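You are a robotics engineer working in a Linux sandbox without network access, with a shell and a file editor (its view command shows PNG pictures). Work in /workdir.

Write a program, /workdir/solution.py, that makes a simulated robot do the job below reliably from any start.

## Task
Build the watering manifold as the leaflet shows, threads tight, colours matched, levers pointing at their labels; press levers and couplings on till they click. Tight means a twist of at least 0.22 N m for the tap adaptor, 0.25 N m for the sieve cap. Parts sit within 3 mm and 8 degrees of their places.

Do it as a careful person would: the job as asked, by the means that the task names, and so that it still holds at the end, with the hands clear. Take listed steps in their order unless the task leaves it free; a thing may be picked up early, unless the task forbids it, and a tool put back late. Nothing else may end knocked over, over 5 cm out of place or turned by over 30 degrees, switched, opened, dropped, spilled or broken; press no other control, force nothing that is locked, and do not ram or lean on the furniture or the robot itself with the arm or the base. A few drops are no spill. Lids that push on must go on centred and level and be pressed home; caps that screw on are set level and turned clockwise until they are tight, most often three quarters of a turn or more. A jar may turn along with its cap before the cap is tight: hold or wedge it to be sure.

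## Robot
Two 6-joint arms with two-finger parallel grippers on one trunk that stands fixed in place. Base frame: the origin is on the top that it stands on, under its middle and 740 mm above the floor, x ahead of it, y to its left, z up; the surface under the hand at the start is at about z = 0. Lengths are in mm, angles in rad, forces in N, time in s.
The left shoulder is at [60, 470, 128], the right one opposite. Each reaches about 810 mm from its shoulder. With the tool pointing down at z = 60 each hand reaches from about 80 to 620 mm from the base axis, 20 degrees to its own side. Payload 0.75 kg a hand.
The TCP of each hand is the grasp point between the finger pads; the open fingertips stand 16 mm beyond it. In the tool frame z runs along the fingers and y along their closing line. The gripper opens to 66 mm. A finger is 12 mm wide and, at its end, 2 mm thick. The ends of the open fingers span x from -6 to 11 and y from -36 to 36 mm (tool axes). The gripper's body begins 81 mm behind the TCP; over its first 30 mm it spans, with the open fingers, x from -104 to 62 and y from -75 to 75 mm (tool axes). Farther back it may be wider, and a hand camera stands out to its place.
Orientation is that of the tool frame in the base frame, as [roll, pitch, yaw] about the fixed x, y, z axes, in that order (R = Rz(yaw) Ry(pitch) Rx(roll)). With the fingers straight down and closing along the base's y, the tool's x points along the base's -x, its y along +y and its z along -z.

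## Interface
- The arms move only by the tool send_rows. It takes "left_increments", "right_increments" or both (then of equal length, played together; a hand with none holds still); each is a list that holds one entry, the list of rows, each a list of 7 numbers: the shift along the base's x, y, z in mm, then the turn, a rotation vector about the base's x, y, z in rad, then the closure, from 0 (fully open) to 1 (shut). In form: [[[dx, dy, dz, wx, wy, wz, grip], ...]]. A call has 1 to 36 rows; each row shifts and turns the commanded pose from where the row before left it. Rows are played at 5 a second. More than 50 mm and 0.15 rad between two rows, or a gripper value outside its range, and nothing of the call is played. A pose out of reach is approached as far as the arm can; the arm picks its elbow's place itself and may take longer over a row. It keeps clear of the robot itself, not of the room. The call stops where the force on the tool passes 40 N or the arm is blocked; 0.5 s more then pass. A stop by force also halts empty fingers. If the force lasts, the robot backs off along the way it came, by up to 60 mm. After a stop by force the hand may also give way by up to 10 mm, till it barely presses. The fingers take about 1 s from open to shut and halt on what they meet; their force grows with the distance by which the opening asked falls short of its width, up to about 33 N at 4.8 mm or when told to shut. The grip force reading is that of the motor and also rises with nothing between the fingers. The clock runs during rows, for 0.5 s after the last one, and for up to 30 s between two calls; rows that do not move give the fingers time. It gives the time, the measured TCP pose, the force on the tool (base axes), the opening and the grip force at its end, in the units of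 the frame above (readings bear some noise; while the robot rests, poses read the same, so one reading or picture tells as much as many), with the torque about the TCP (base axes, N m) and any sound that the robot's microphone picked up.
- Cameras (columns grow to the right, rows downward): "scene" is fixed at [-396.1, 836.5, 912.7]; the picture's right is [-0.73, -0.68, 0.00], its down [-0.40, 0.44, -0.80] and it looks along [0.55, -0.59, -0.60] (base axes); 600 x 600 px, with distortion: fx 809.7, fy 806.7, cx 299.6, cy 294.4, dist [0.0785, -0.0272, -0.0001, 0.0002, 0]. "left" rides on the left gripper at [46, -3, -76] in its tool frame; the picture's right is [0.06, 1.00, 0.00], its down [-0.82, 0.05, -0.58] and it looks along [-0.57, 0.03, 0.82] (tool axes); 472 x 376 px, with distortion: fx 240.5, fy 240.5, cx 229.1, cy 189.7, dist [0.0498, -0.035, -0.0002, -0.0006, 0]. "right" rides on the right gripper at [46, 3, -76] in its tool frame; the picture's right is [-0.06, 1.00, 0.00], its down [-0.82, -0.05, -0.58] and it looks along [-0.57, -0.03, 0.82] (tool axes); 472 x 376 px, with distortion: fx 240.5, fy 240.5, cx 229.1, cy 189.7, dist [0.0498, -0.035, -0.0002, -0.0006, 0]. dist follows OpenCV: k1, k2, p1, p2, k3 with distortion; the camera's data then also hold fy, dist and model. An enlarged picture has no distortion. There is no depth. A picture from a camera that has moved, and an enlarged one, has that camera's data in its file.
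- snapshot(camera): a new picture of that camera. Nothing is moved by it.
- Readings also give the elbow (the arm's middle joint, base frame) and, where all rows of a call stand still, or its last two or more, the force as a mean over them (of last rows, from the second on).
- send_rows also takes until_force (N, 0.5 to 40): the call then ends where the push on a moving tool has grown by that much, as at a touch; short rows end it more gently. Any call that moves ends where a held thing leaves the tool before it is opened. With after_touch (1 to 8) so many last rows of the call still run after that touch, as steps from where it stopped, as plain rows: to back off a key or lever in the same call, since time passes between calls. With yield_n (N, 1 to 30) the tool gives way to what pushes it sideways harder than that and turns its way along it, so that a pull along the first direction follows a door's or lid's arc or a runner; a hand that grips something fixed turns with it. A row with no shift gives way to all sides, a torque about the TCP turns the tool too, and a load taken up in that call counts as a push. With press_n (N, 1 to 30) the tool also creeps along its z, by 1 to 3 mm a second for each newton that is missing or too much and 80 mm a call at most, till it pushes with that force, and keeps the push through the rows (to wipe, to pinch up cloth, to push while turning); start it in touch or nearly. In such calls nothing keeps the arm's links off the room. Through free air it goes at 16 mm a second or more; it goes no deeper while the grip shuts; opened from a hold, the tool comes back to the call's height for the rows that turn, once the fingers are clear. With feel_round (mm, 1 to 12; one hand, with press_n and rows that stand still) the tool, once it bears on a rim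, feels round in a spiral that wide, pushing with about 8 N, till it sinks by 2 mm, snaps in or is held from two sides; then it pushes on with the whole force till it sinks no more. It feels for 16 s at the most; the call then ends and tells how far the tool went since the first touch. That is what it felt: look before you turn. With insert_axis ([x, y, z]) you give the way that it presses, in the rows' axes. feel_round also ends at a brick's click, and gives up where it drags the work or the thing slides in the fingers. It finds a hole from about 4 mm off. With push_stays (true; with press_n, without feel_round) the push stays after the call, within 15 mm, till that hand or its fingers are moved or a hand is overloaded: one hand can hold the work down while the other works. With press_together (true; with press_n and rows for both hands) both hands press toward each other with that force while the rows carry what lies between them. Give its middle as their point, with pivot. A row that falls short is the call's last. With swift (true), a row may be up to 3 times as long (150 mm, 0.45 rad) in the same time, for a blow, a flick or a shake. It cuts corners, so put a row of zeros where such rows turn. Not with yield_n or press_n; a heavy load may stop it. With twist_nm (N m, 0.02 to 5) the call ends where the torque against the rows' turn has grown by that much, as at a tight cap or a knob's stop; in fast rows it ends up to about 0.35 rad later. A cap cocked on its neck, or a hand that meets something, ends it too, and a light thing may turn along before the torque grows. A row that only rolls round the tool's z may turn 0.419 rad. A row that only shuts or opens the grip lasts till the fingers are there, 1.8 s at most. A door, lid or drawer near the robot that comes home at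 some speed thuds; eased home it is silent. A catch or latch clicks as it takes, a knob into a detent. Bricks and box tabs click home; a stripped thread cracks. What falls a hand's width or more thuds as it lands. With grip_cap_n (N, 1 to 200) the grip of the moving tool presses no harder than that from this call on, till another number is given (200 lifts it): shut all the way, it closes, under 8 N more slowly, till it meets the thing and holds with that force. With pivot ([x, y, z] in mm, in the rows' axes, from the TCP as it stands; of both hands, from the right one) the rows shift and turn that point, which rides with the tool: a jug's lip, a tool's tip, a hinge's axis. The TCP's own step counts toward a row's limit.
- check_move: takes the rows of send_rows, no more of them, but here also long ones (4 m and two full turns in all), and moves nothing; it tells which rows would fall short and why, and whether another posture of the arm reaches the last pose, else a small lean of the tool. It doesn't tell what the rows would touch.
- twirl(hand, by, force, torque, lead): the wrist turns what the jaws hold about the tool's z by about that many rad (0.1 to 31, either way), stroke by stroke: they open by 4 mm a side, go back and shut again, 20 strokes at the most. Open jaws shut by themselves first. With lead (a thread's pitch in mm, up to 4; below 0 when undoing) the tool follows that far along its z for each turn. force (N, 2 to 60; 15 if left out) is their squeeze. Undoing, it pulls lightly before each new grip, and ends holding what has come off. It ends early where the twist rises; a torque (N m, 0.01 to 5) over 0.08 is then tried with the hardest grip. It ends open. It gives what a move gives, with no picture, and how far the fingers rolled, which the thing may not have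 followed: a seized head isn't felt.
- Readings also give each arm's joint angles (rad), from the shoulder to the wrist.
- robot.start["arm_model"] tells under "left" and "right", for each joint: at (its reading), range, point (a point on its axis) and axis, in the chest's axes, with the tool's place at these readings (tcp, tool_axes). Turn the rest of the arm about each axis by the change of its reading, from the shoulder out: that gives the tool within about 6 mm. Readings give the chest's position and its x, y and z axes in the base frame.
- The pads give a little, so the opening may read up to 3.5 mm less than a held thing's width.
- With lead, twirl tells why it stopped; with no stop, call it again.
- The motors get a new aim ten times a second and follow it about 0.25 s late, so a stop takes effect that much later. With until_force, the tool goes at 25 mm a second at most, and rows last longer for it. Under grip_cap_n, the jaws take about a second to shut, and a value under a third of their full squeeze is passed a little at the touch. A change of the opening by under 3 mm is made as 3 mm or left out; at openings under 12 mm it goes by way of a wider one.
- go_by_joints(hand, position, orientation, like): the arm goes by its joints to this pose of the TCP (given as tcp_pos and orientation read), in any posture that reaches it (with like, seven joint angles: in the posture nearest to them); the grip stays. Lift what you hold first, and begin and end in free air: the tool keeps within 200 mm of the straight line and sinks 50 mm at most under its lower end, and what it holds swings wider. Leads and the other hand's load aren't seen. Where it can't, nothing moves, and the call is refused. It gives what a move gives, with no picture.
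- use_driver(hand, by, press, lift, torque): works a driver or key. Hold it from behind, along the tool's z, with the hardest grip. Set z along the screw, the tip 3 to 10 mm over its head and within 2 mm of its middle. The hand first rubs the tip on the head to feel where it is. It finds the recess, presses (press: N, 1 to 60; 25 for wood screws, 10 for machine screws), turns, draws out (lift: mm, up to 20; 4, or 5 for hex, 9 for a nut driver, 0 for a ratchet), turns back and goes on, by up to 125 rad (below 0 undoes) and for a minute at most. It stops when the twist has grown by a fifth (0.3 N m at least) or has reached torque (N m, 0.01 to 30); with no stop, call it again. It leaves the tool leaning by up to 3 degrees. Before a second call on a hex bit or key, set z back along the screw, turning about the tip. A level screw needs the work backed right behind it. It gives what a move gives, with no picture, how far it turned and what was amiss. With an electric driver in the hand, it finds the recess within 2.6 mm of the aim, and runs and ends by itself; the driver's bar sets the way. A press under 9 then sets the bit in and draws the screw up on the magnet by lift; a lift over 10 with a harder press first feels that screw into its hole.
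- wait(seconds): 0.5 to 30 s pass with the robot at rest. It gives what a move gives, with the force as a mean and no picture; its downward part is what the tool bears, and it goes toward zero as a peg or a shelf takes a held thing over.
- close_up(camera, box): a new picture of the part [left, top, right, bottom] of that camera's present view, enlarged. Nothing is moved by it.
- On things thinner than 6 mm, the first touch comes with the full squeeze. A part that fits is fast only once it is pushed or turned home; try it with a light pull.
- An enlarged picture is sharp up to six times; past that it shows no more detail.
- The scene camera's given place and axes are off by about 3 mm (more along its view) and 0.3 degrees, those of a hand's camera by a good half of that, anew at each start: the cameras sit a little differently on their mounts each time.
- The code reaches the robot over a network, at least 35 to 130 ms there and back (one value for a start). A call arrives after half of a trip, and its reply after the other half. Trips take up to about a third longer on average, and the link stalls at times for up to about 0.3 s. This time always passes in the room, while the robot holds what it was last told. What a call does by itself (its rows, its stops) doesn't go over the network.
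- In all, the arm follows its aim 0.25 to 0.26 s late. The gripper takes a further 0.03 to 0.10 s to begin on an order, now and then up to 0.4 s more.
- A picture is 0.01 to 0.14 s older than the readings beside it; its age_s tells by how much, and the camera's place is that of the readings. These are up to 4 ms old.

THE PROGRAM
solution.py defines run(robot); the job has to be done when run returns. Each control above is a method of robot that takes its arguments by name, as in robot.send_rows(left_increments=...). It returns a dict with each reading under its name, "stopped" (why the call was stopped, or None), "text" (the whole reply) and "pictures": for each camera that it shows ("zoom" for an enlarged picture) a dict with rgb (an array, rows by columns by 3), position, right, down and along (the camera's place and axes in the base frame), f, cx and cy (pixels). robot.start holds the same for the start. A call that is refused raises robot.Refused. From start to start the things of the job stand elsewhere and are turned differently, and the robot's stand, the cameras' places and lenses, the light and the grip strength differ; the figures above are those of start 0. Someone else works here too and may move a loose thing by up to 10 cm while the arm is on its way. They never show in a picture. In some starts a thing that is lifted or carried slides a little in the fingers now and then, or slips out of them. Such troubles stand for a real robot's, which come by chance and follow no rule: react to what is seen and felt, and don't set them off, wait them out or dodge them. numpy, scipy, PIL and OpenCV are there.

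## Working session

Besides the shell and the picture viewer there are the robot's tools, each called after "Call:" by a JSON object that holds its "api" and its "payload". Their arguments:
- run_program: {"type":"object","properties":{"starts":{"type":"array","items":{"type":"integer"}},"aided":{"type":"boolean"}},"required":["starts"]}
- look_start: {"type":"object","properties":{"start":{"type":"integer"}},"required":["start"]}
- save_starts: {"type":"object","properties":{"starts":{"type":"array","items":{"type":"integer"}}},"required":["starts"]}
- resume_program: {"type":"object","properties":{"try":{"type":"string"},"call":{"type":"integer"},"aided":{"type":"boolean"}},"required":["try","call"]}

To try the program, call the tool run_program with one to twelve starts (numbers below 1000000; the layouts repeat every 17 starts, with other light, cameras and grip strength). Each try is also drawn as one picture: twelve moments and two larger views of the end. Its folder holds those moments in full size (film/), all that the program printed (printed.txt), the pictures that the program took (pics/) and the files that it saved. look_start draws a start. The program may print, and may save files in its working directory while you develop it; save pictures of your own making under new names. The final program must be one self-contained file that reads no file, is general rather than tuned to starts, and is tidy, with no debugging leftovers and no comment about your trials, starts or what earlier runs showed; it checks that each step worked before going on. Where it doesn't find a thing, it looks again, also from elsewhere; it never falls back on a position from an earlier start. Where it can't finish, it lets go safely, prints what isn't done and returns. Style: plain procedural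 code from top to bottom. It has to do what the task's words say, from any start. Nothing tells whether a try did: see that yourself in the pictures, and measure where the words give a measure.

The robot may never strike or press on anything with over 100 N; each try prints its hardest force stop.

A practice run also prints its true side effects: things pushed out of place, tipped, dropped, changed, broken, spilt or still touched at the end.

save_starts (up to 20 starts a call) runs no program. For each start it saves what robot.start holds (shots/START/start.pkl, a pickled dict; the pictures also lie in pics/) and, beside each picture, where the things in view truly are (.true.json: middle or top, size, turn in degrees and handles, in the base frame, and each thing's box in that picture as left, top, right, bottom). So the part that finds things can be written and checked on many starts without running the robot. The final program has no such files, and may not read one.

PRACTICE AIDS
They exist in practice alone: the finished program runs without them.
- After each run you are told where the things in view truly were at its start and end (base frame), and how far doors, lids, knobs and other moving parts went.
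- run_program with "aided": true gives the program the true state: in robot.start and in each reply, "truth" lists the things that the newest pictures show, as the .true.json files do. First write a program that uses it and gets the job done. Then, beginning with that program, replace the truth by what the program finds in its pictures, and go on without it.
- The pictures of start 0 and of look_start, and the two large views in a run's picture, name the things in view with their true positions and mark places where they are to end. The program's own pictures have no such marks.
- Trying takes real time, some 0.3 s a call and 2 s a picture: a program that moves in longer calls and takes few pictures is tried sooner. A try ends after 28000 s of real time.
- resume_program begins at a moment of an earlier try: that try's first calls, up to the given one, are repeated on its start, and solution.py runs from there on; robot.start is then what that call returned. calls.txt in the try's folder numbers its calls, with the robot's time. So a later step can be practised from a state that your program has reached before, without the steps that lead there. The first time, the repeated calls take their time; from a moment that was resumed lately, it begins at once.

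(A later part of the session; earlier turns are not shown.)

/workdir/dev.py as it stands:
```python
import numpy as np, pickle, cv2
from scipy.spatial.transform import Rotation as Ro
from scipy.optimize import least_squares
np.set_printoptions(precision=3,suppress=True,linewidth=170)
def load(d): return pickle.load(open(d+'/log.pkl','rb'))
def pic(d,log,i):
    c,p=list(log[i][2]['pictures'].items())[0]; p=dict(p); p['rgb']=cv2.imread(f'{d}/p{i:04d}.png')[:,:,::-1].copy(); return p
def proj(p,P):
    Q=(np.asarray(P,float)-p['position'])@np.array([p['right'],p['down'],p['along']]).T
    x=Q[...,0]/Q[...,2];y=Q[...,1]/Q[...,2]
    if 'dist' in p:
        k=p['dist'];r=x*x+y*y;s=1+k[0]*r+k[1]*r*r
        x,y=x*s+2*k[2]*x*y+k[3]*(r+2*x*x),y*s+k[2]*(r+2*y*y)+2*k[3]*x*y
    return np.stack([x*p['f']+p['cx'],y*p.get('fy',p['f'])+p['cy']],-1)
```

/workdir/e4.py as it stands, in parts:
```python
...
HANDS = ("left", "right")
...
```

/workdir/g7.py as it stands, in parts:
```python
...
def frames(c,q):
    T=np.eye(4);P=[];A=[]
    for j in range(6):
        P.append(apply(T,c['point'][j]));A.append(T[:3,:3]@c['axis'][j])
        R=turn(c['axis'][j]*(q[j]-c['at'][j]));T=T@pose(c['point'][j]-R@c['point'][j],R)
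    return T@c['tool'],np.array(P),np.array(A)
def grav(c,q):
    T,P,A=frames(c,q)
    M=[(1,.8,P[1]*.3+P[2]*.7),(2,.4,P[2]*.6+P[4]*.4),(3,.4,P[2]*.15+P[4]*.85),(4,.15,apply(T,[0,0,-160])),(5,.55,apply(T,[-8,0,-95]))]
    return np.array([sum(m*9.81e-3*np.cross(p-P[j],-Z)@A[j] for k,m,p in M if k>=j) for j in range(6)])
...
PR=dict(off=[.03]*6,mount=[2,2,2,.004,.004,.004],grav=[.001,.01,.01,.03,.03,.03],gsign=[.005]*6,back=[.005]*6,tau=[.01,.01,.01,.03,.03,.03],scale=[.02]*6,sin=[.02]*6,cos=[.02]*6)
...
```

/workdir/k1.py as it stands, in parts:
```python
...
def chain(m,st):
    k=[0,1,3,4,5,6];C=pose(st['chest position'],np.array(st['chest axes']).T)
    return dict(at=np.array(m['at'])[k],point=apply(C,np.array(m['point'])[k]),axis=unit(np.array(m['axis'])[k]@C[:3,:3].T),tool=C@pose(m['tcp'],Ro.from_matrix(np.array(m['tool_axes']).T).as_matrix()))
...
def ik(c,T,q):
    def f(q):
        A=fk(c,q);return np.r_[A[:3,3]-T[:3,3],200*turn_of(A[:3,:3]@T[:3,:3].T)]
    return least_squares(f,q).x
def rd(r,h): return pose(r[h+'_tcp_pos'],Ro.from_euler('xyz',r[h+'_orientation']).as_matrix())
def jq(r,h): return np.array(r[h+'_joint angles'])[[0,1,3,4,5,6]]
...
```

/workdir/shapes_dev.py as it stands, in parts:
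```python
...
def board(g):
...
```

```bash
cd /workdir; export OMP_NUM_THREADS=1 OPENBLAS_NUM_THREADS=1
cat > k2.py <<'E'
from k1 import *
from g7 import frames,grav,run,PR
import matplotlib
E
cat > k2.py <<'E'
from k1 import *
from g7 import frames,grav
for s in (0,5,7,9):
    log=load(f'runs/008_start{s}');st=log[0][2];C={h:chain(st['arm_model'][h],st) for h in HANDS}
    for h in HANDS:
        last=jq(st,h);R=[]
        for n,kw,r,t in log[1:]:
            if n=='send_rows' and t['h']==h:
                q=ik(C[h],rd(r,h),jq(r,h));qc=ik(C[h],t['T'],q);T,P,A=frames(C[h],q);J=np.vstack([np.cross(A,T[:3,3]-P).T,A.T])
                tau=J.T@np.r_[np.array(r[h+'_ft_force'])*1e-3,r[h+'_moment']]
                R.append((qc-q,tau,grav(C[h],q),np.linalg.inv(J)[:,:3],qc-last));last=q
        lag,tau,g,Ji,dq=map(np.array,zip(*R));n=len(lag)
        def f(x): return ((lag+tau*x[:6]-g*x[6:12]+Ji@x[12:15])/[2,2,3,5,5,5]*1000).ravel()
        x=least_squares(lambda x:np.r_[f(x),x[6:12]*10],np.zeros(15)).x
        lg=lag+Ji@x[12:15];sgn=np.sign(dq);big=abs(dq)>.04
        print(s,h[0],'K',(1/x[:6]).round(1),'sag',(x[6:12]*1e3).round(1),'c0',x[12:].round(1),'res',(f(x).reshape(n,6).std(0)*[2,2,3,5,5,5]).round(1))
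        o=[]
        for j in range(6):
            k=big[:,j];M=np.c_[sgn[k,j],np.ones(k.sum())];c=np.linalg.lstsq(M,lg[k,j],rcond=None)[0];c2=np.linalg.lstsq(M,tau[k,j],rcond=None)[0]
            o.append(f'{c[0]*1e3:.1f}s{c[1]*1e3:+.1f}({np.std(lg[k,j]-M@c)*1e3:.1f}) t{c2[0]:.2f}{c2[1]:+.2f}')
        print('    ',' | '.join(o))
print(g.mean(0),g.std(0))
E
python3 k2.py
```

```text
0 l K [ 6086.8 -1040.4   354.2   305.6  1189.1   -34.4] sag [ 0.  -2.8 -2.1 -7.4 30.9 71.8] c0 [-0.2  2.9  6.5] res [ 4.2 13.7  6.9  5.9  5.4  4.7]
     1.8s-1.1(3.9) t0.01-0.06 | 9.9s-17.2(8.4) t0.21+0.27 | 2.9s-7.8(8.1) t-0.95+0.20 | 3.9s+1.7(5.6) t-0.04+0.01 | 0.8s+4.4(5.1) t0.37-0.02 | 2.5s+4.8(4.0) t-0.00+0.00
0 r K [ 474.4  -86.   184.5   59.3 -368.9 -145. ] sag [  0.   -2.   -1.7 -17.2 -11.4 -86.2] c0 [ 0.2 -0.3  5.1] res [ 3.1 11.6  7.7  3.7  5.3  4.1]
     1.5s-0.2(2.9) t-0.05-0.11 | 9.4s-11.1(7.2) t0.31+0.32 | 8.8s-6.9(7.3) t-1.35+0.18 | 3.9s+1.3(2.7) t-0.03-0.04 | 1.6s-0.8(6.1) t0.62+0.22 | 2.7s+0.6(3.3) t-0.00+0.00
5 l K [ -462.2 -2365.2   226.1  -477.  -5310.4     8.8] sag [  0.   -1.8  -2.1 -19.1 -37.6  29.4] c0 [0.5 0.2 3.5] res [ 2.7 11.6  6.5  2.7  4.6  3.6]
     1.3s-1.5(2.3) t0.02+0.03 | 9.0s-11.0(6.4) t0.03+0.39 | 6.2s-7.4(6.3) t-1.19-0.02 | 2.7s+2.8(2.8) t-0.02+0.03 | 1.8s-4.2(4.5) t0.66-0.16 | 3.6s+2.4(3.2) t-0.01+0.00
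5 r K [-941.7  -85.8  168.8   73.5 -673.9  185.6] sag [  0.   -3.4   0.4   0.6   2.9 -23.4] c0 [-0.2 -2.6  8.9] res [ 3.1 14.4 12.3  4.8  7.5  5.3]
     1.1s-0.8(3.5) t0.03+0.02 | 7.4s-23.5(15.4) t0.35+0.19 | 2.8s+0.8(14.7) t-1.11+0.18 | 3.0s+1.8(4.3) t-0.02+0.02 | 1.6s+2.5(7.2) t0.76-0.04 | 3.2s+7.7(4.4) t-0.01-0.00
7 l K [-4004.  -4348.9   178.7    99.9  -844.9   190.5] sag [  0.   -1.6   0.3 -23.4 -48.3 -47.5] c0 [0.  0.3 1.4] res [ 3.2 12.   7.2  3.4  6.2  5.1]
     2.0s-1.7(2.7) t0.01-0.05 | 8.8s-12.2(6.6) t0.05+0.37 | 7.7s+0.4(7.1) t-1.14+0.14 | 2.5s+1.5(3.1) t0.01-0.01 | 4.9s-6.6(5.4) t0.20+0.23 | 3.3s-5.2(4.0) t0.00+0.00
7 r K [-266.  -224.2 3484.3  122.8  182.8 -273.5] sag [  0.   -3.3   3.5  -9.9 -76.  126.2] c0 [-0.6 -0.7  1.2] res [ 3.  14.6 30.6  3.2 22.4  5.5]
     1.0s+1.8(2.9) t-0.05+0.03 | 4.4s-24.9(15.4) t0.25+0.40 | -5.4s+11.8(30.0) t-1.05+0.31 | 2.6s+1.4(3.3) t-0.04+0.00 | 2.3s-14.8(13.9) t0.69+0.38 | 3.4s+5.7(3.9) t-0.00+0.00
9 l K [1249.1 -158.   327.4  230.9  615.3   36.4] sag [  0.   -3.2   0.8 -16.5 -41.1 -50.4] c0 [-2.1  0.1  3.1] res [ 2.3 12.5  8.4  3.   7.3  5.2]
     1.5s-0.7(2.0) t-0.09+0.04 | 9.1s-21.7(7.8) t0.23+0.40 | 4.1s+1.5(9.0) t-1.35+0.36 | 2.5s+0.7(2.7) t0.02+0.06 | 2.2s-5.5(6.8) t0.60+0.09 | 4.3s+1.7(3.3) t-0.00-0.00
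9 r K [1371.5 -113.6  200.5 1826.8 -566.3   32.9] sag [ -0.   -2.4  -1.5 -11.2 -25.3 -48.7] c0 [-1.6 -1.8  7.6] res [ 3.6 11.6  6.2  4.5  5.2  4.8]
     0.8s-1.2(3.7) t-0.04-0.09 | 7.6s-11.0(9.0) t0.12+0.27 | 5.9s-6.2(7.1) t-1.04+0.23 | 2.5s-1.5(4.3) t-0.05-0.02 | 2.5s-3.4(5.2) t0.49+0.01 | 1.2s+2.6(4.7) t-0.00-0.00
[0.    6.053 3.485 0.069 0.022 0.002] [0.    1.598 0.101 0.109 0.077 0.007]
```

```bash
cd /workdir; export OMP_NUM_THREADS=1 OPENBLAS_NUM_THREADS=1; cat > k3.py <<'E'
from k1 import *
from g7 import frames,grav
for s,h in ((7,'right'),(5,'left')):
    log=load(f'runs/008_start{s}');st=log[0][2];C={h:chain(st['arm_model'][h],st) for h in HANDS}
    last=jq(st,h);print(st[h+'_tcp_pos'],st[h+'_orientation']);t0=0
    for n,kw,r,t in log[1:]:
        if n=='send_rows' and t['h']==h:
            q=ik(C[h],rd(r,h),jq(r,h));qc=ik(C[h],t['T'],q);T,P,A=frames(C[h],q);J=np.vstack([np.cross(A,T[:3,3]-P).T,A.T])
            F=np.array(r[h+'_ft_force'])*1e-3;M=np.array(r[h+'_moment'])
            tau=np.r_[np.cross(A[:3],P[4]-P[:3])@F,A[3:]@M]
            print(np.sign(qc-last).astype(int),q[[1,2,4]].round(1),'off',(T[:3,3]-t['T'][:3,3]).round(0),'lag',((qc-q)*1000).round().astype(int),'tau',tau.round(2),r['text'][:40] if not r['text'].startswith('time') else '');last=q
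E
python3 k3.py | cut -c1-190 | sed 's/  */ /g'
```

```text
[395.4, -469.3, 203.3] [-3.142, -0.014, -3.136]
[-1 -1 -1 -1 1 -1] [-0.3 1.6 1.9] off [ 4. -1. -2.] lag [ 2 -23 15 1 -11 8] tau [-0.01 0.28 0.72 0. -0.11 -0.02] 
[ 1 1 -1 -1 -1 1] [0.6 0.8 1.9] off [-1. 0. -2.] lag [ -3 -10 9 0 -11 4] tau [-0.03 -0.64 0.32 0.05 -0.13 -0.02] 
[ 1 1 -1 1 -1 -1] [0.7 0.7 1.7] off [ 1. -4. -2.] lag [ 2 -13 18 7 -30 1] tau [-0.13 -0.3 0.41 -0.05 0.17 0.04] 
[ 1 1 -1 -1 1 1] [0.7 0.3 2.1] off [ 1. -2. -3.] lag [ 4 6 -21 -3 2 7] tau [ 0.32 -0.2 0.02 0.04 -0.1 0.01] 
[ 1 -1 1 -1 -1 -1] [0.5 0.9 1.7] off [ 1. 2. -13.] lag [ 3 -30 7 -5 -10 2] tau [-0.07 1.55 -0.19 0.02 0.11 -0.05] 
[-1 1 -1 -1 -1 1] [0.6 0.8 1.7] off [-1. 0. -3.] lag [ -3 -21 28 1 -27 11] tau [ 0.36 -0.45 0.44 -0.04 -0.15 0.02] 
[-1 -1 1 1 -1 1] [0.7 0.8 1.6] off [0. 1. 3.] lag [ -2 -19 44 5 -39 4] tau [-0.26 -1.03 -0.62 -0.08 0.12 0.01] 
[ 1 -1 1 -1 1 1] [0.7 0.9 1.7] off [ 1. -1. -16.] lag [ 3 -43 20 -1 -26 11] tau [ 0.15 1.28 0.67 0.04 -0.17 0. ] 
[ 1 1 -1 -1 1 -1] [0.7 0.4 2. ] off [ 2. -0. -2.] lag [ 4 -38 63 1 -43 5] tau [ 0.1 -0.54 -0.09 -0.02 -0.13 0.06] 
[-1 -1 1 1 -1 -1] [0.6 0.6 2. ] off [ 5. 2. -13.] lag [ 5 -46 33 6 -25 0] tau [ 0.17 1.64 0.07 -0.04 0.14 0.02] 
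[-1 -1 1 1 -1 1] [0.4 1. 1.7] off [ 1. 3. -10.] lag [ -2 -36 22 4 -22 11] tau [-0.07 0.97 -0.34 -0.03 0.12 0. ] 
[ 1 1 -1 -1 1 -1] [0.6 0.7 1.8] off [ 2. -2. -3.] lag [ 4 -7 3 1 -11 4] tau [-0.01 -0.32 0.46 0.02 -0.14 -0. ] 
[ 1 -1 1 -1 -1 -1] [0.6 1.1 1.5] off [ 1. -2. -14.] lag [ 5 -27 0 -2 -7 2] tau [ 0.01 0.86 -0.44 0.01 0.13 0.01] 
[-1 1 -1 1 1 1] [0.6 0.6 1.9] off [ 2. -2. -3.] lag [ 3 -11 10 3 -15 9] tau [ 0.03 -0.3 0.37 -0.08 -0.11 0.03] 
[ 1 -1 1 -1 -1 1] [0.6 1. 1.6] off [ 1. -3. 2.] lag [ 5 1 3 0 -15 10] tau [-0.25 -0.81 -0.45 0.05 0.13 -0.01] 
[ 1 1 -1 1 1 1] [0.7 0.6 1.8] off [ 1. -2. -3.] lag [ 2 -17 21 1 -25 5] tau [ 0.65 -1.14 -0.03 -0.07 -0.13 0.01] 
[-1 1 -1 -1 -1 -1] [0.8 0.4 1.9] off [-0. -0. -3.] lag [ 1 -34 56 -4 -42 0] tau [ 0.33 -0.46 -0.03 0.03 -0.11 0.02] 
[ 1 -1 1 -1 -1 -1] [0.1 1.6 1.1] off [ 3. 1. -9.] lag [ 7 -30 19 -2 -26 8] tau [ 0.09 0.8 -0.47 -0.04 0.14 -0.02] 
[-1 1 -1 -1 1 -1] [0.3 1.4 1.2] off [-2. -2. -3.] lag [ -1 -1 -4 0 -11 -3] tau [ 0.25 -0.55 0.53 0.03 -0.14 0.02] 
[ 1 1 -1 -1 1 1] [0.4 1.2 1.4] off [-1. -2. -3.] lag [ 0 -7 2 -2 -17 9] tau [-0.47 -0.64 0.35 0.05 -0.13 -0.03] 
[-1 1 -1 1 1 -1] [0.5 0.9 1.6] off [ 0. -1. -2.] lag [ 0 -9 8 4 -16 -1] tau [ 0.25 -0.37 0.48 -0.07 -0.12 0.01] 
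[-1 1 1 1 -1 -1] [0.6 1. 1.6] off [ 0. -3. -1.] lag [ 2 2 -8 4 -6 -4] tau [-0.09 -0.42 0.51 -0.04 -0.12 -0.01] 
[-1 -1 1 1 -1 -1] [0.2 1.6 1.1] off [ 1. -1. -8.] lag [ 1 -24 9 4 -17 1] tau [ 0.42 1.03 -0.44 -0.05 0.11 -0.01] 
[ 1 -1 1 -1 -1 1] [-0. 1.8 0.9] off [ 1. -0. -9.] lag [ 4 -21 3 -5 -10 12] tau [ 0.21 0.93 0.31 0.03 -0.12 0.01] 
[-1 1 -1 1 1 -1] [0.8 0.4 2.1] off [ 3. -1. -3.] lag [ 7 -20 25 -3 -18 7] tau [ 0. -0.33 0.06 0.05 -0.08 -0.03] 
[-1 -1 1 1 -1 1] [0.5 1.3 1.3] off [ -0. -1. -15.] lag [ -2 -33 10 9 -18 -2] tau [ 0.01 1.53 -0.31 -0.07 0.11 -0.01] 
[ 1 1 -1 -1 1 1] [0.9 0.5 1.8] off [ 0. -1. -4.] lag [ 0 -27 39 4 -32 16] tau [ 0.16 -0.64 0.05 0.05 -0.11 0.01] 
[ 1 1 -1 -1 1 -1] [1. 0.3 1.9] off [ 0. -1. -28.] lag [ 1 -12 -71 -3 45 -11] tau [-0.08 -0.53 -0.22 0.04 -0.11 0.03] 
[-1 -1 1 1 1 -1] [-0.4 1.7 1.8] off [ -1. 1. -23.] lag [ -1 21 -98 -5 68 1] tau [ 0.04 -0.16 0.57 -0.04 -0.16 0.02] 
[310.1, 168.8, 246.7] [3.13, -0.01, 3.137]
[-1 -1 1 -1 1 -1] [-0.3 1.6 1.9] off [-1. 0. 3.] lag [ 0 -7 16 2 -19 4] tau [ 0.21 0.09 0.78 -0.03 -0.06 0.01] 
[ 1 1 1 1 -1 1] [0. 1.6 1.6] off [-2. 4. -2.] lag [ 4 3 -9 -2 -12 5] tau [ 0.17 -0.91 0.29 -0.03 0.13 -0. ] 
[ 1 1 -1 1 -1 -1] [0.3 1.2 1.6] off [ 1. 3. -2.] lag [ 5 -5 1 2 -16 4] tau [ 0.33 -0.73 0.59 -0.01 -0.12 0. ] 
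[-1 1 -1 -1 1 1] [0.8 0.6 1.7] off [-1. 3. -2.] lag [ -1 -8 6 3 -20 8] tau [ 0.05 -0.72 0.3 -0.02 -0.13 0.01] 
[-1 -1 1 -1 -1 -1] [0.5 1.1 1.7] off [-0. -0. -9.] lag [ -1 -24 8 0 -13 2] tau [-0.19 0.62 -0.67 0.03 0.09 0.04] 
[-1 -1 1 1 -1 1] [0.3 1.3 1.6] off [-0. -0. -8.] lag [ -3 -26 10 4 -18 6] tau [-0.47 1.51 -0.36 0.02 0.1 -0.03] 
[ 1 -1 -1 -1 1 -1] [0.3 1.2 1.7] off [ 1. 1. -12.] lag [ 3 -27 -1 -1 -13 2] tau [-0.1 2.21 1.08 0.03 -0.1 -0.01] 
[-1 -1 1 1 -1 1] [0.1 1.5 1.5] off [-0. -2. -4.] lag [ -3 -23 17 -1 -19 8] tau [-0.08 1.34 -0.24 0.07 0.04 -0.01] 
[ 1 1 -1 -1 1 1] [0.6 0.6 1.9] off [-0. 2. -1.] lag [ 0 -10 16 3 -23 14] tau [-0.07 -0.28 0.44 0.04 -0.12 -0.02] 
[-1 1 -1 1 -1 -1] [0.7 0.6 1.9] off [ 1. 1. -1.] lag [ 0 -19 33 7 -30 0] tau [ 0.24 -0.41 0.19 -0.05 -0.08 0.02] 
[ 1 -1 1 -1 -1 -1] [0.7 0.8 1.7] off [-2. 1. -6.] lag [ -3 -20 17 1 -23 0] tau [ 0.08 0.26 -0.31 0.03 0.05 0.01] 
[-1 -1 1 1 -1 -1] [0.5 1.1 1.4] off [ -1. -0. -13.] lag [ -3 -30 9 3 -15 -4] tau [ 0.24 1.34 -0.35 -0.04 0.09 0.03] 
[-1 -1 -1 1 1 1] [0.4 1. 1.8] off [ 3. 0. -16.] lag [ 2 -31 -4 8 -7 8] tau [-0.06 1.52 0.79 -0.06 -0.12 0.03] 
[ 1 1 1 -1 -1 1] [0.4 1.2 1.6] off [1. 2. 4.] lag [ 3 3 8 2 -16 14] tau [-0.06 -0.44 -0.53 0.05 0.12 -0.02] 
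[-1 -1 1 1 1 -1] [0.2 1.3 1.7] off [ 0. -1. -9.] lag [ -2 -24 4 2 -11 -4] tau [ 0.26 1.52 0.1 -0.05 -0.07 0.01] 
[ 1 1 -1 1 -1 -1] [0.5 1. 1.6] off [-2. 3. -2.] lag [ 0 1 -8 3 -11 0] tau [-0.24 -1.18 0.25 -0.04 0.11 0.01] 
[ 1 1 -1 -1 1 1] [0.5 0.8 1.8] off [-3. 2. -2.] lag [ -4 -2 -5 -3 -13 4] tau [ 0.12 -0.84 0.44 0.03 -0.08 -0.03] 
[-1 -1 1 1 -1 1] [0.5 1.1 1.5] off [ 1. 0. -12.] lag [ 0 -31 13 7 -17 3] tau [ 0.2 1.25 -0.28 -0.04 -0.03 -0.02] 
[ 1 -1 1 -1 1 1] [0.3 1.1 1.8] off [ 1. 0. -11.] lag [ 0 -27 1 3 -15 3] tau [-0.34 1.35 0.85 0.05 -0.11 0.01] 
[-1 -1 1 -1 -1 -1] [0. 1.8 1.3] off [ 0. 0. -3.] lag [ -3 -17 12 8 -18 -7] tau [ 0.13 0.89 -0.65 -0.02 0.12 0.05] 
[ 1 1 -1 -1 1 1] [0.1 1.4 1.5] off [-1. 1. -0.] lag [ 0 -4 5 -1 -14 6] tau [-0.03 -0.68 0.44 0.04 -0.1 -0.02] 
[ 1 1 -1 -1 -1 1] [0.3 1.3 1.5] off [-1. 3. -2.] lag [ 1 -3 -1 -5 -16 14] tau [-0.14 -0.61 0.64 0.09 -0.12 -0.01] 
[-1 1 -1 1 1 -1] [0.4 1.3 1.6] off [-2. 4. -1.] lag [ -1 6 -15 2 -7 5] tau [-0.04 -0.62 0.56 -0.07 -0.15 0. ] 
[-1 -1 1 1 -1 -1] [-0. 1.6 1.4] off [-0. -1. -3.] lag [ -5 -16 9 5 -14 -4] tau [-0.07 0.98 -0.26 -0.03 -0.09 0.03] 
[ 1 1 -1 1 1 1] [0.4 1.1 1.7] off [ 0. 3. -0.] lag [ 3 -8 12 3 -25 5] tau [ 0.4 -0.6 0.51 -0.08 -0.06 -0.01] 
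[-1 -1 1 -1 -1 -1] [-0.2 2.1 0.9] off [-2. -0. 0.] lag [ -7 -7 12 0 -25 -1] tau [ 0.08 0.93 -0.54 0.07 0.11 0.07] 
[-1 1 -1 1 1 1] [-0.1 1.9 1.2] off [-0. 1. 2.] lag [ -2 -3 15 13 -21 0] tau [ 0.08 -0.06 -0.63 -0.02 0. -0.01] 
[-1 -1 -1 -1 1 1] [-0.1 1.8 1.3] off [-2. 1. -7.] lag [ -2 -16 -3 8 -13 1] tau [-0.09 0.63 0.56 0.03 -0.12 -0. ] 
[-1 -1 -1 -1 1 -1] [-0.3 1.6 1.9] off [ 2. -1. -2.] lag [ -4 -18 7 -2 -14 4] tau [ 0.29 0.36 0.54 0.08 -0.08 -0.01] 
```

```bash
cd /workdir && ls && cat src/a_head.py && cat src/c_vision.py
```

```text
dev.py
devlog.py
e1.py
e2.py
e3.py
e4.py
g1.py
g2.pkl
g2.py
g3.py
g4.py
g5.pkl
g5.py
g6.pkl
g6.py
g7.py
gb.pkl
k1.py
k2.py
k3.py
kin_dev.txt
mont.py
pics
runs
shapes_dev.py
shots
solution.py
src
start0
t.py
v
"""Builds the watering manifold of the leaflet: sieve, cap, valves, adaptors, levers, couplings.

Lengths are in mm and angles in rad. A pose is a 4 x 4 matrix in the base frame. Everything is found
by fitting simple solid models to the pictures; the board also serves to calibrate the two arms.
"""
import cv2
import numpy as np
from scipy.optimize import least_squares
from scipy.spatial import ConvexHull
from scipy.spatial.transform import Rotation

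HANDS = ("left", "right")
SIDE = {"left": 1, "right": -1}
OTHER = {"left": "right", "right": "left"}
COLOURS = ("red", "yellow", "blue", "orange")
X, Y, Z = np.eye(3)
DOWN = np.diag([-1.0, 1.0, -1.0])


# ---------------------------------------------------------------- poses

def turn(vector):
    return cv2.Rodrigues(np.asarray(vector, float))[0]


def turn_of(matrix):
    return Rotation.from_matrix(matrix[:3, :3]).as_rotvec()


def pose(place=(0, 0, 0), axes=np.eye(3)):
    matrix = np.eye(4)
    matrix[:3, :3], matrix[:3, 3] = axes, place
    return matrix


def inverse(matrix):
    return pose(-matrix[:3, :3].T @ matrix[:3, 3], matrix[:3, :3].T)


def apply(matrix, points):
    return np.asarray(points, float) @ matrix[:3, :3].T + matrix[:3, 3]


def shifted(matrix, shift):
    return pose(matrix[:3, 3] + shift, matrix[:3, :3])


def heading(vector):
    return np.arctan2(vector[1], vector[0])


def length(vector):
    return float(np.linalg.norm(vector))


def unit(vectors):
    return vectors / np.maximum(np.linalg.norm(vectors, axis=-1, keepdims=True), 1e-9)


def wrapped(angle):
    return (angle + np.pi) % (2 * np.pi) - np.pi


def solid(colour, points):
    """A convex body: its corners, and its faces as planes."""
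    points = np.array(points, float)
    planes = np.unique(ConvexHull(points).equations.round(4), axis=0)
    middle = (points.min(0) + points.max(0)) / 2
    return {"colour": colour, "points": points, "planes": planes, "middle": middle,
            "radius": np.linalg.norm(points - middle, axis=1).max()}


def turned(colour, profile, x=0.0, y=0.0, sides=40):
    """A round body about z from (height, radius) pairs."""
    angles = np.arange(sides) * 2 * np.pi / sides
    return solid(colour, [(x + r * np.cos(a), y + r * np.sin(a), z) for z, r in profile for a in angles])


def block(colour, low, high, rounding=0.0):
    """A box, with its edges rounded."""
    low, high = np.array(low) + rounding, np.array(high) - rounding
    arc = unit(np.array([(i, j, 3 - i - j) for i in range(4) for j in range(4 - i)], float)) if rounding else np.zeros((1, 3))
    signs = [np.array((i, j, k)) for i in (-1, 1) for j in (-1, 1) for k in (-1, 1)]
    return solid(colour, np.vstack([np.where(s > 0, high, low) + rounding * s * arc for s in signs]))


# ---------------------------------------------------------------- pictures

def make_view(picture, level=110.0):
    """A picture without distortion, with the camera's pose and the colour measures of its pixels."""
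    rgb = picture["rgb"].astype(np.float32)
    logs = np.log(cv2.GaussianBlur(rgb, (0, 0), 1.0) + 4)
    warm, cool = logs[..., 0] - logs[..., 1], logs[..., 2] - logs[..., 1]
    light = np.exp(logs).mean(2)
    wood = (warm > 0.13) & (warm < 0.36) & (cool > -0.33) & (cool < -0.13) & (light > 45)
    if wood.mean() > 0.12:
        level = float(np.median(light[wood]))
        warm -= np.clip(np.median(warm[wood]) - 0.23, -0.07, 0.07)
        cool -= np.clip(np.median(cool[wood]) + 0.24, -0.07, 0.07)
    axes = np.array([picture["right"], picture["down"], picture["along"]]).T
    return {"rgb": rgb, "level": level, "light": light / level, "warm": warm, "cool": cool, "maps": {},
            "camera": pose(picture["position"], Rotation.from_matrix(axes).as_matrix()),
            "f": picture["f"], "centre": np.array([picture["cx"], picture["cy"]]),
            "size": np.array(rgb.shape[1::-1])}


def ramp(values, zero, one):
    return np.clip((values - zero) / (one - zero), 0, 1)


def likeness(view, colour):
    """How much each pixel looks like a material, from 0 to 1."""
    if colour not in view["maps"]:
        warm, cool, light = view["warm"], view["cool"], view["light"]
        strength, hue = np.hypot(warm, cool), np.degrees(np.arctan2(cool, warm))
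        if colour in HUES:
            low, high, weak, strong = HUES[colour]
            result = ramp(hue, low - 5, low + 3) * ramp(hue, high + 5, high - 3) * ramp(strength, weak, strong)
        elif colour in SHADES:
            low, high = SHADES[colour]
            result = ramp(0.7 * (warm - cool), 0.25, 0.14) * ramp(strength, 0.4, 0.25)
            result *= ramp(light, 0.8 * low - 0.01, 1.15 * low) * ramp(light, 1.25 * high, 0.9 * high)
        elif colour == "bore":
            result = ramp(warm, 0.05, -0.1) * ramp(np.log(light), np.log(0.9), np.log(0.2))
        elif colour == "board":
            result = ramp(cool, -0.3, -0.4) * ramp(cool, -0.8, -0.65) * ramp(warm, 0.03, 0.13) * ramp(warm, 0.48, 0.38)
        else:
            result = ramp(0.7 * (warm - cool), 0.14, 0.25) * ramp(strength, 0.6, 0.48) * ramp(warm, 0.02, 0.1)
        view["maps"][colour] = result.astype(np.float32)
    return view["maps"][colour]


def project(view, points):
    local = apply(inverse(view["camera"]), points)
    return local[..., :2] / np.maximum(local[..., 2:], 1.0) * view["f"] + view["centre"]


def rays(view, pixels):
    flat = (np.asarray(pixels, float) - view["centre"]) / view["f"]
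    return unit(np.concatenate([flat, np.ones_like(flat[..., :1])], -1)) @ view["camera"][:3, :3].T


def on_plane(view, pixels, height):
    eye, ways = view["camera"][:3, 3], rays(view, pixels)
    return eye + ways * ((height - eye[2]) / np.minimum(ways[..., 2:], -1e-3))


def sample(image, pixels):
    pixels = np.asarray(pixels, np.float32).reshape(len(pixels), -1, 2)
    return cv2.remap(image, pixels[..., 0], pixels[..., 1], cv2.INTER_LINEAR, borderMode=cv2.BORDER_REPLICATE)


def cast(view, pixels, bodies):
    """The first solid of the bodies, (solids, pose) each, behind each pixel: its number (or -1) and distance."""
    ways = rays(view, pixels)
    first, depth, number = np.full(len(ways), -1), np.full(len(ways), 1e6), -1
    for solids, place in bodies:
        eye, local = apply(inverse(place), view["camera"][:3, 3]), ways @ place[:3, :3]
        for part in solids:
            number += 1
            toward = part["middle"] - eye
            near = np.flatnonzero(toward @ toward - np.maximum(local @ toward, 0) ** 2 < part["radius"] ** 2)
            if len(near):
                normals = part["planes"][:, :3]
                slopes = local[near] @ normals.T
                steps = -(normals @ eye + part["planes"][:, 3]) / np.where(abs(slopes) < 1e-9, 1e-9, slopes)
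                enter = np.where(slopes <= -1e-9, steps, 0).max(1)
                hit = (enter < np.where(slopes > -1e-9, steps, 1e6).min(1)) & (enter < depth[near])
                first[near[hit]], depth[near[hit]] = number, enter[hit]
    return first, depth


def outline(view, solids, place, others, spacing=6.0):
    """Points on those outlines of a body's solids that should show as a change of colour."""
    points, normals, owners = [], [], []
    eye, ahead = view["camera"][:3, 3], view["camera"][:3, 2]
    for number, part in enumerate(solids):
        corners = apply(place, part["points"])
        corners = corners[(corners - eye) @ ahead > 12]
        if part["colour"] == "unknown" or len(corners) < 4:
            continue
        flat = project(view, corners)
        if (flat.max(0) < 0).any() or (flat.min(0) > view["size"]).any():
            continue
        ring = cv2.convexHull(flat.astype(np.float32), returnPoints=False)[:, 0]
        ring = np.append(ring, ring[0])
        sides = np.diff(flat[ring], axis=0)
        along = np.append(0, np.cumsum(np.linalg.norm(sides, axis=1)))
        count = int(np.clip(along[-1] / spacing, 8, 160))
        where = np.interp((np.arange(count) + 0.5) * along[-1] / count, along, np.arange(len(ring)))
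        side = np.minimum(where.astype(int), len(sides) - 1)
        share = (where - side)[:, None]
        points.append(corners[ring[side]] * (1 - share) + corners[ring[side + 1]] * share)
        normals.append(unit(sides[side] @ [[0, -1], [1, 0]]))
        owners.append(np.full(count, number))
    if not points:
        return np.zeros((0, 3)), np.zeros((0, 2)), np.zeros(0, str), np.zeros(0, int)
    points, normals, owners = np.vstack(points), np.vstack(normals), np.concatenate(owners)
    pixels = project(view, points)
    keep = ((pixels > 5) & (pixels < view["size"] - 6)).all(1)
    points, normals, owners, pixels = points[keep], normals[keep], owners[keep], pixels[keep]
    bodies = [(solids, place)] + list(others)
    colours = np.array([part["colour"] for body in bodies for part in body[0]] + ["wood"])
    first, depth = cast(view, np.vstack([pixels + step * normals for step in (-0.7, -2.5, 0.7, 3.0)]), bodies)
    first, depth = first.reshape(4, -1), depth.reshape(4, -1)
    own = colours[owners]
    keep = (first[0] == owners) & (colours[first[1]] == own)
    for outside in (2, 3):
        keep &= (colours[first[outside]] != own) & (colours[first[outside]] != "unknown")
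    keep &= depth[2] > np.linalg.norm(points - eye, axis=1) - 2.5
    return points[keep], normals[keep], own[keep], owners[keep]


def edge_scores(view, pixels, normals, colours, offsets, gap=2.0):
    """How plainly each outline point's colour ends there, with the point moved by each of its offsets."""
    scores = np.zeros(offsets.shape[:2], np.float32)
    for colour in np.unique(colours):
        rows = colours == colour
        image = likeness(view, colour)
        if gap > 2:
            image = cv2.GaussianBlur(image, (0, 0), gap / 2)
        spots, step = pixels[rows, None] + offsets[rows], gap * normals[rows, None]
        scores[rows] = (sample(image, spots - step) - sample(image, spots + step)) * (2.0 if colour == "bore" else 1.0)
    return scores


def best_shift(view, points, normals, colours, reach):
    """The shift of an outline in the picture that suits it best, and how well it then suits."""
    pixels, shift, score = project(view, points), np.zeros(2), 0.0
    while True:
        step = max(reach / 8, 1.0)
        grid = shift + step * np.mgrid[-8:9, -8:9].reshape(2, -1).T
        scores = edge_scores(view, pixels, normals, colours, np.broadcast_to(grid, (len(pixels), len(grid), 2)),
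                             max(2.0, step)).mean(0)
        shift, score = grid[scores.argmax()], scores.max()
        if step == 1:
            return shift, score
        reach = 1.5 * step


def find_edges(view, pixels, normals, colours, reach):
    """How far outward each outline point lies from the picture's edge, and whether it has one."""
    steps = np.arange(-reach, reach + 0.1, 0.5)
    scores = edge_scores(view, pixels, normals, colours, normals[:, None] * steps[None, :, None])
    scores = cv2.blur(scores, (3, 1))
    best = (scores * (1 - 0.35 * (steps / reach) ** 2)).argmax(1)
    offsets, strength = steps[best], scores[np.arange(len(best)), best]
    across = np.arange(-3.5, 3.6, 0.5)
    for _ in range(2):
        line = pixels[:, None] + normals[:, None] * (offsets[:, None] + across)[..., None]
        profile = sum(sample(view["rgb"], line + k * (normals @ [[0, 1], [-1, 0]])[:, None]) for k in (-2, -1, 0, 1, 2)) / 5
        inside, outside = profile[:, :3].mean(1), profile[:, -3:].mean(1)
        change = inside - outside
        share = ((profile[:, 3:-3] - outside[:, None]) * change[:, None]).sum(2) / ((change ** 2).sum(1)[:, None] + 1)
        offsets = offsets + np.clip(np.clip(share, -0.2, 1.2).sum(1) * 0.5 - 2.25, -1.5, 1.5)
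    return offsets, (strength > 0.25) & (np.linalg.norm(change, axis=1) > 9)


def fit(view, solids, start, others, spread, about=None, reach=6.0):
    """Moves a body from its expected pose till its outline lies on the picture's edges.

    spread tells how far it may shift along and turn about the axes of the pose `about`, and reach how far
    off it may be in the picture. Returns the pose, the share of the outline that was met, and what the
    picture tells of the six freedoms (an information matrix).
    """
    about = start if about is None else about
    spread, state = np.maximum(spread, 1e-5), np.zeros(6)
    place, share, information = start, 0.0, np.zeros((6, 6))
    ranges = ([reach] if reach > 6 else []) + [6.0, 4.0, 3.0, 2.0]
    for span in ranges:
        points, normals, colours, _ = outline(view, solids, place, others)
        if len(points) < 12:
            return place, 0.0, np.zeros((6, 6))
        pixels, local = project(view, points), apply(inverse(place), points)
        if span > 6:
            offsets, found = normals @ best_shift(view, points, normals, colours, span)[0], np.ones(len(points), bool)
        else:
            offsets, found = find_edges(view, pixels, normals, colours, span)
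        goal = (pixels * normals).sum(1) + offsets
        for _ in range(5):
            def misses(values):
                moved = about @ pose(values[:3], turn(values[3:])) @ inverse(about) @ start
                return (project(view, apply(moved, local)) * normals).sum(1) - goal
            miss = misses(state)
            slopes = np.array([misses(state + step) - miss for step in np.eye(6) * 1e-4]).T / 1e-4
            weights = found / (1 + (miss / (span / 3.5)) ** 2) ** 2 * (0.02 if span > 6 else 3 / span ** 2)
            information = slopes.T @ (slopes * weights[:, None])
            state = state - np.linalg.solve(information + np.diag(spread ** -2.0),
                                            slopes.T @ (weights * miss) + state / spread ** 2)
        place = about @ pose(state[:3], turn(state[3:])) @ inverse(about) @ start
        share = float((found & (abs(misses(state)) < 1.5)).mean())
    return place, share, information
```

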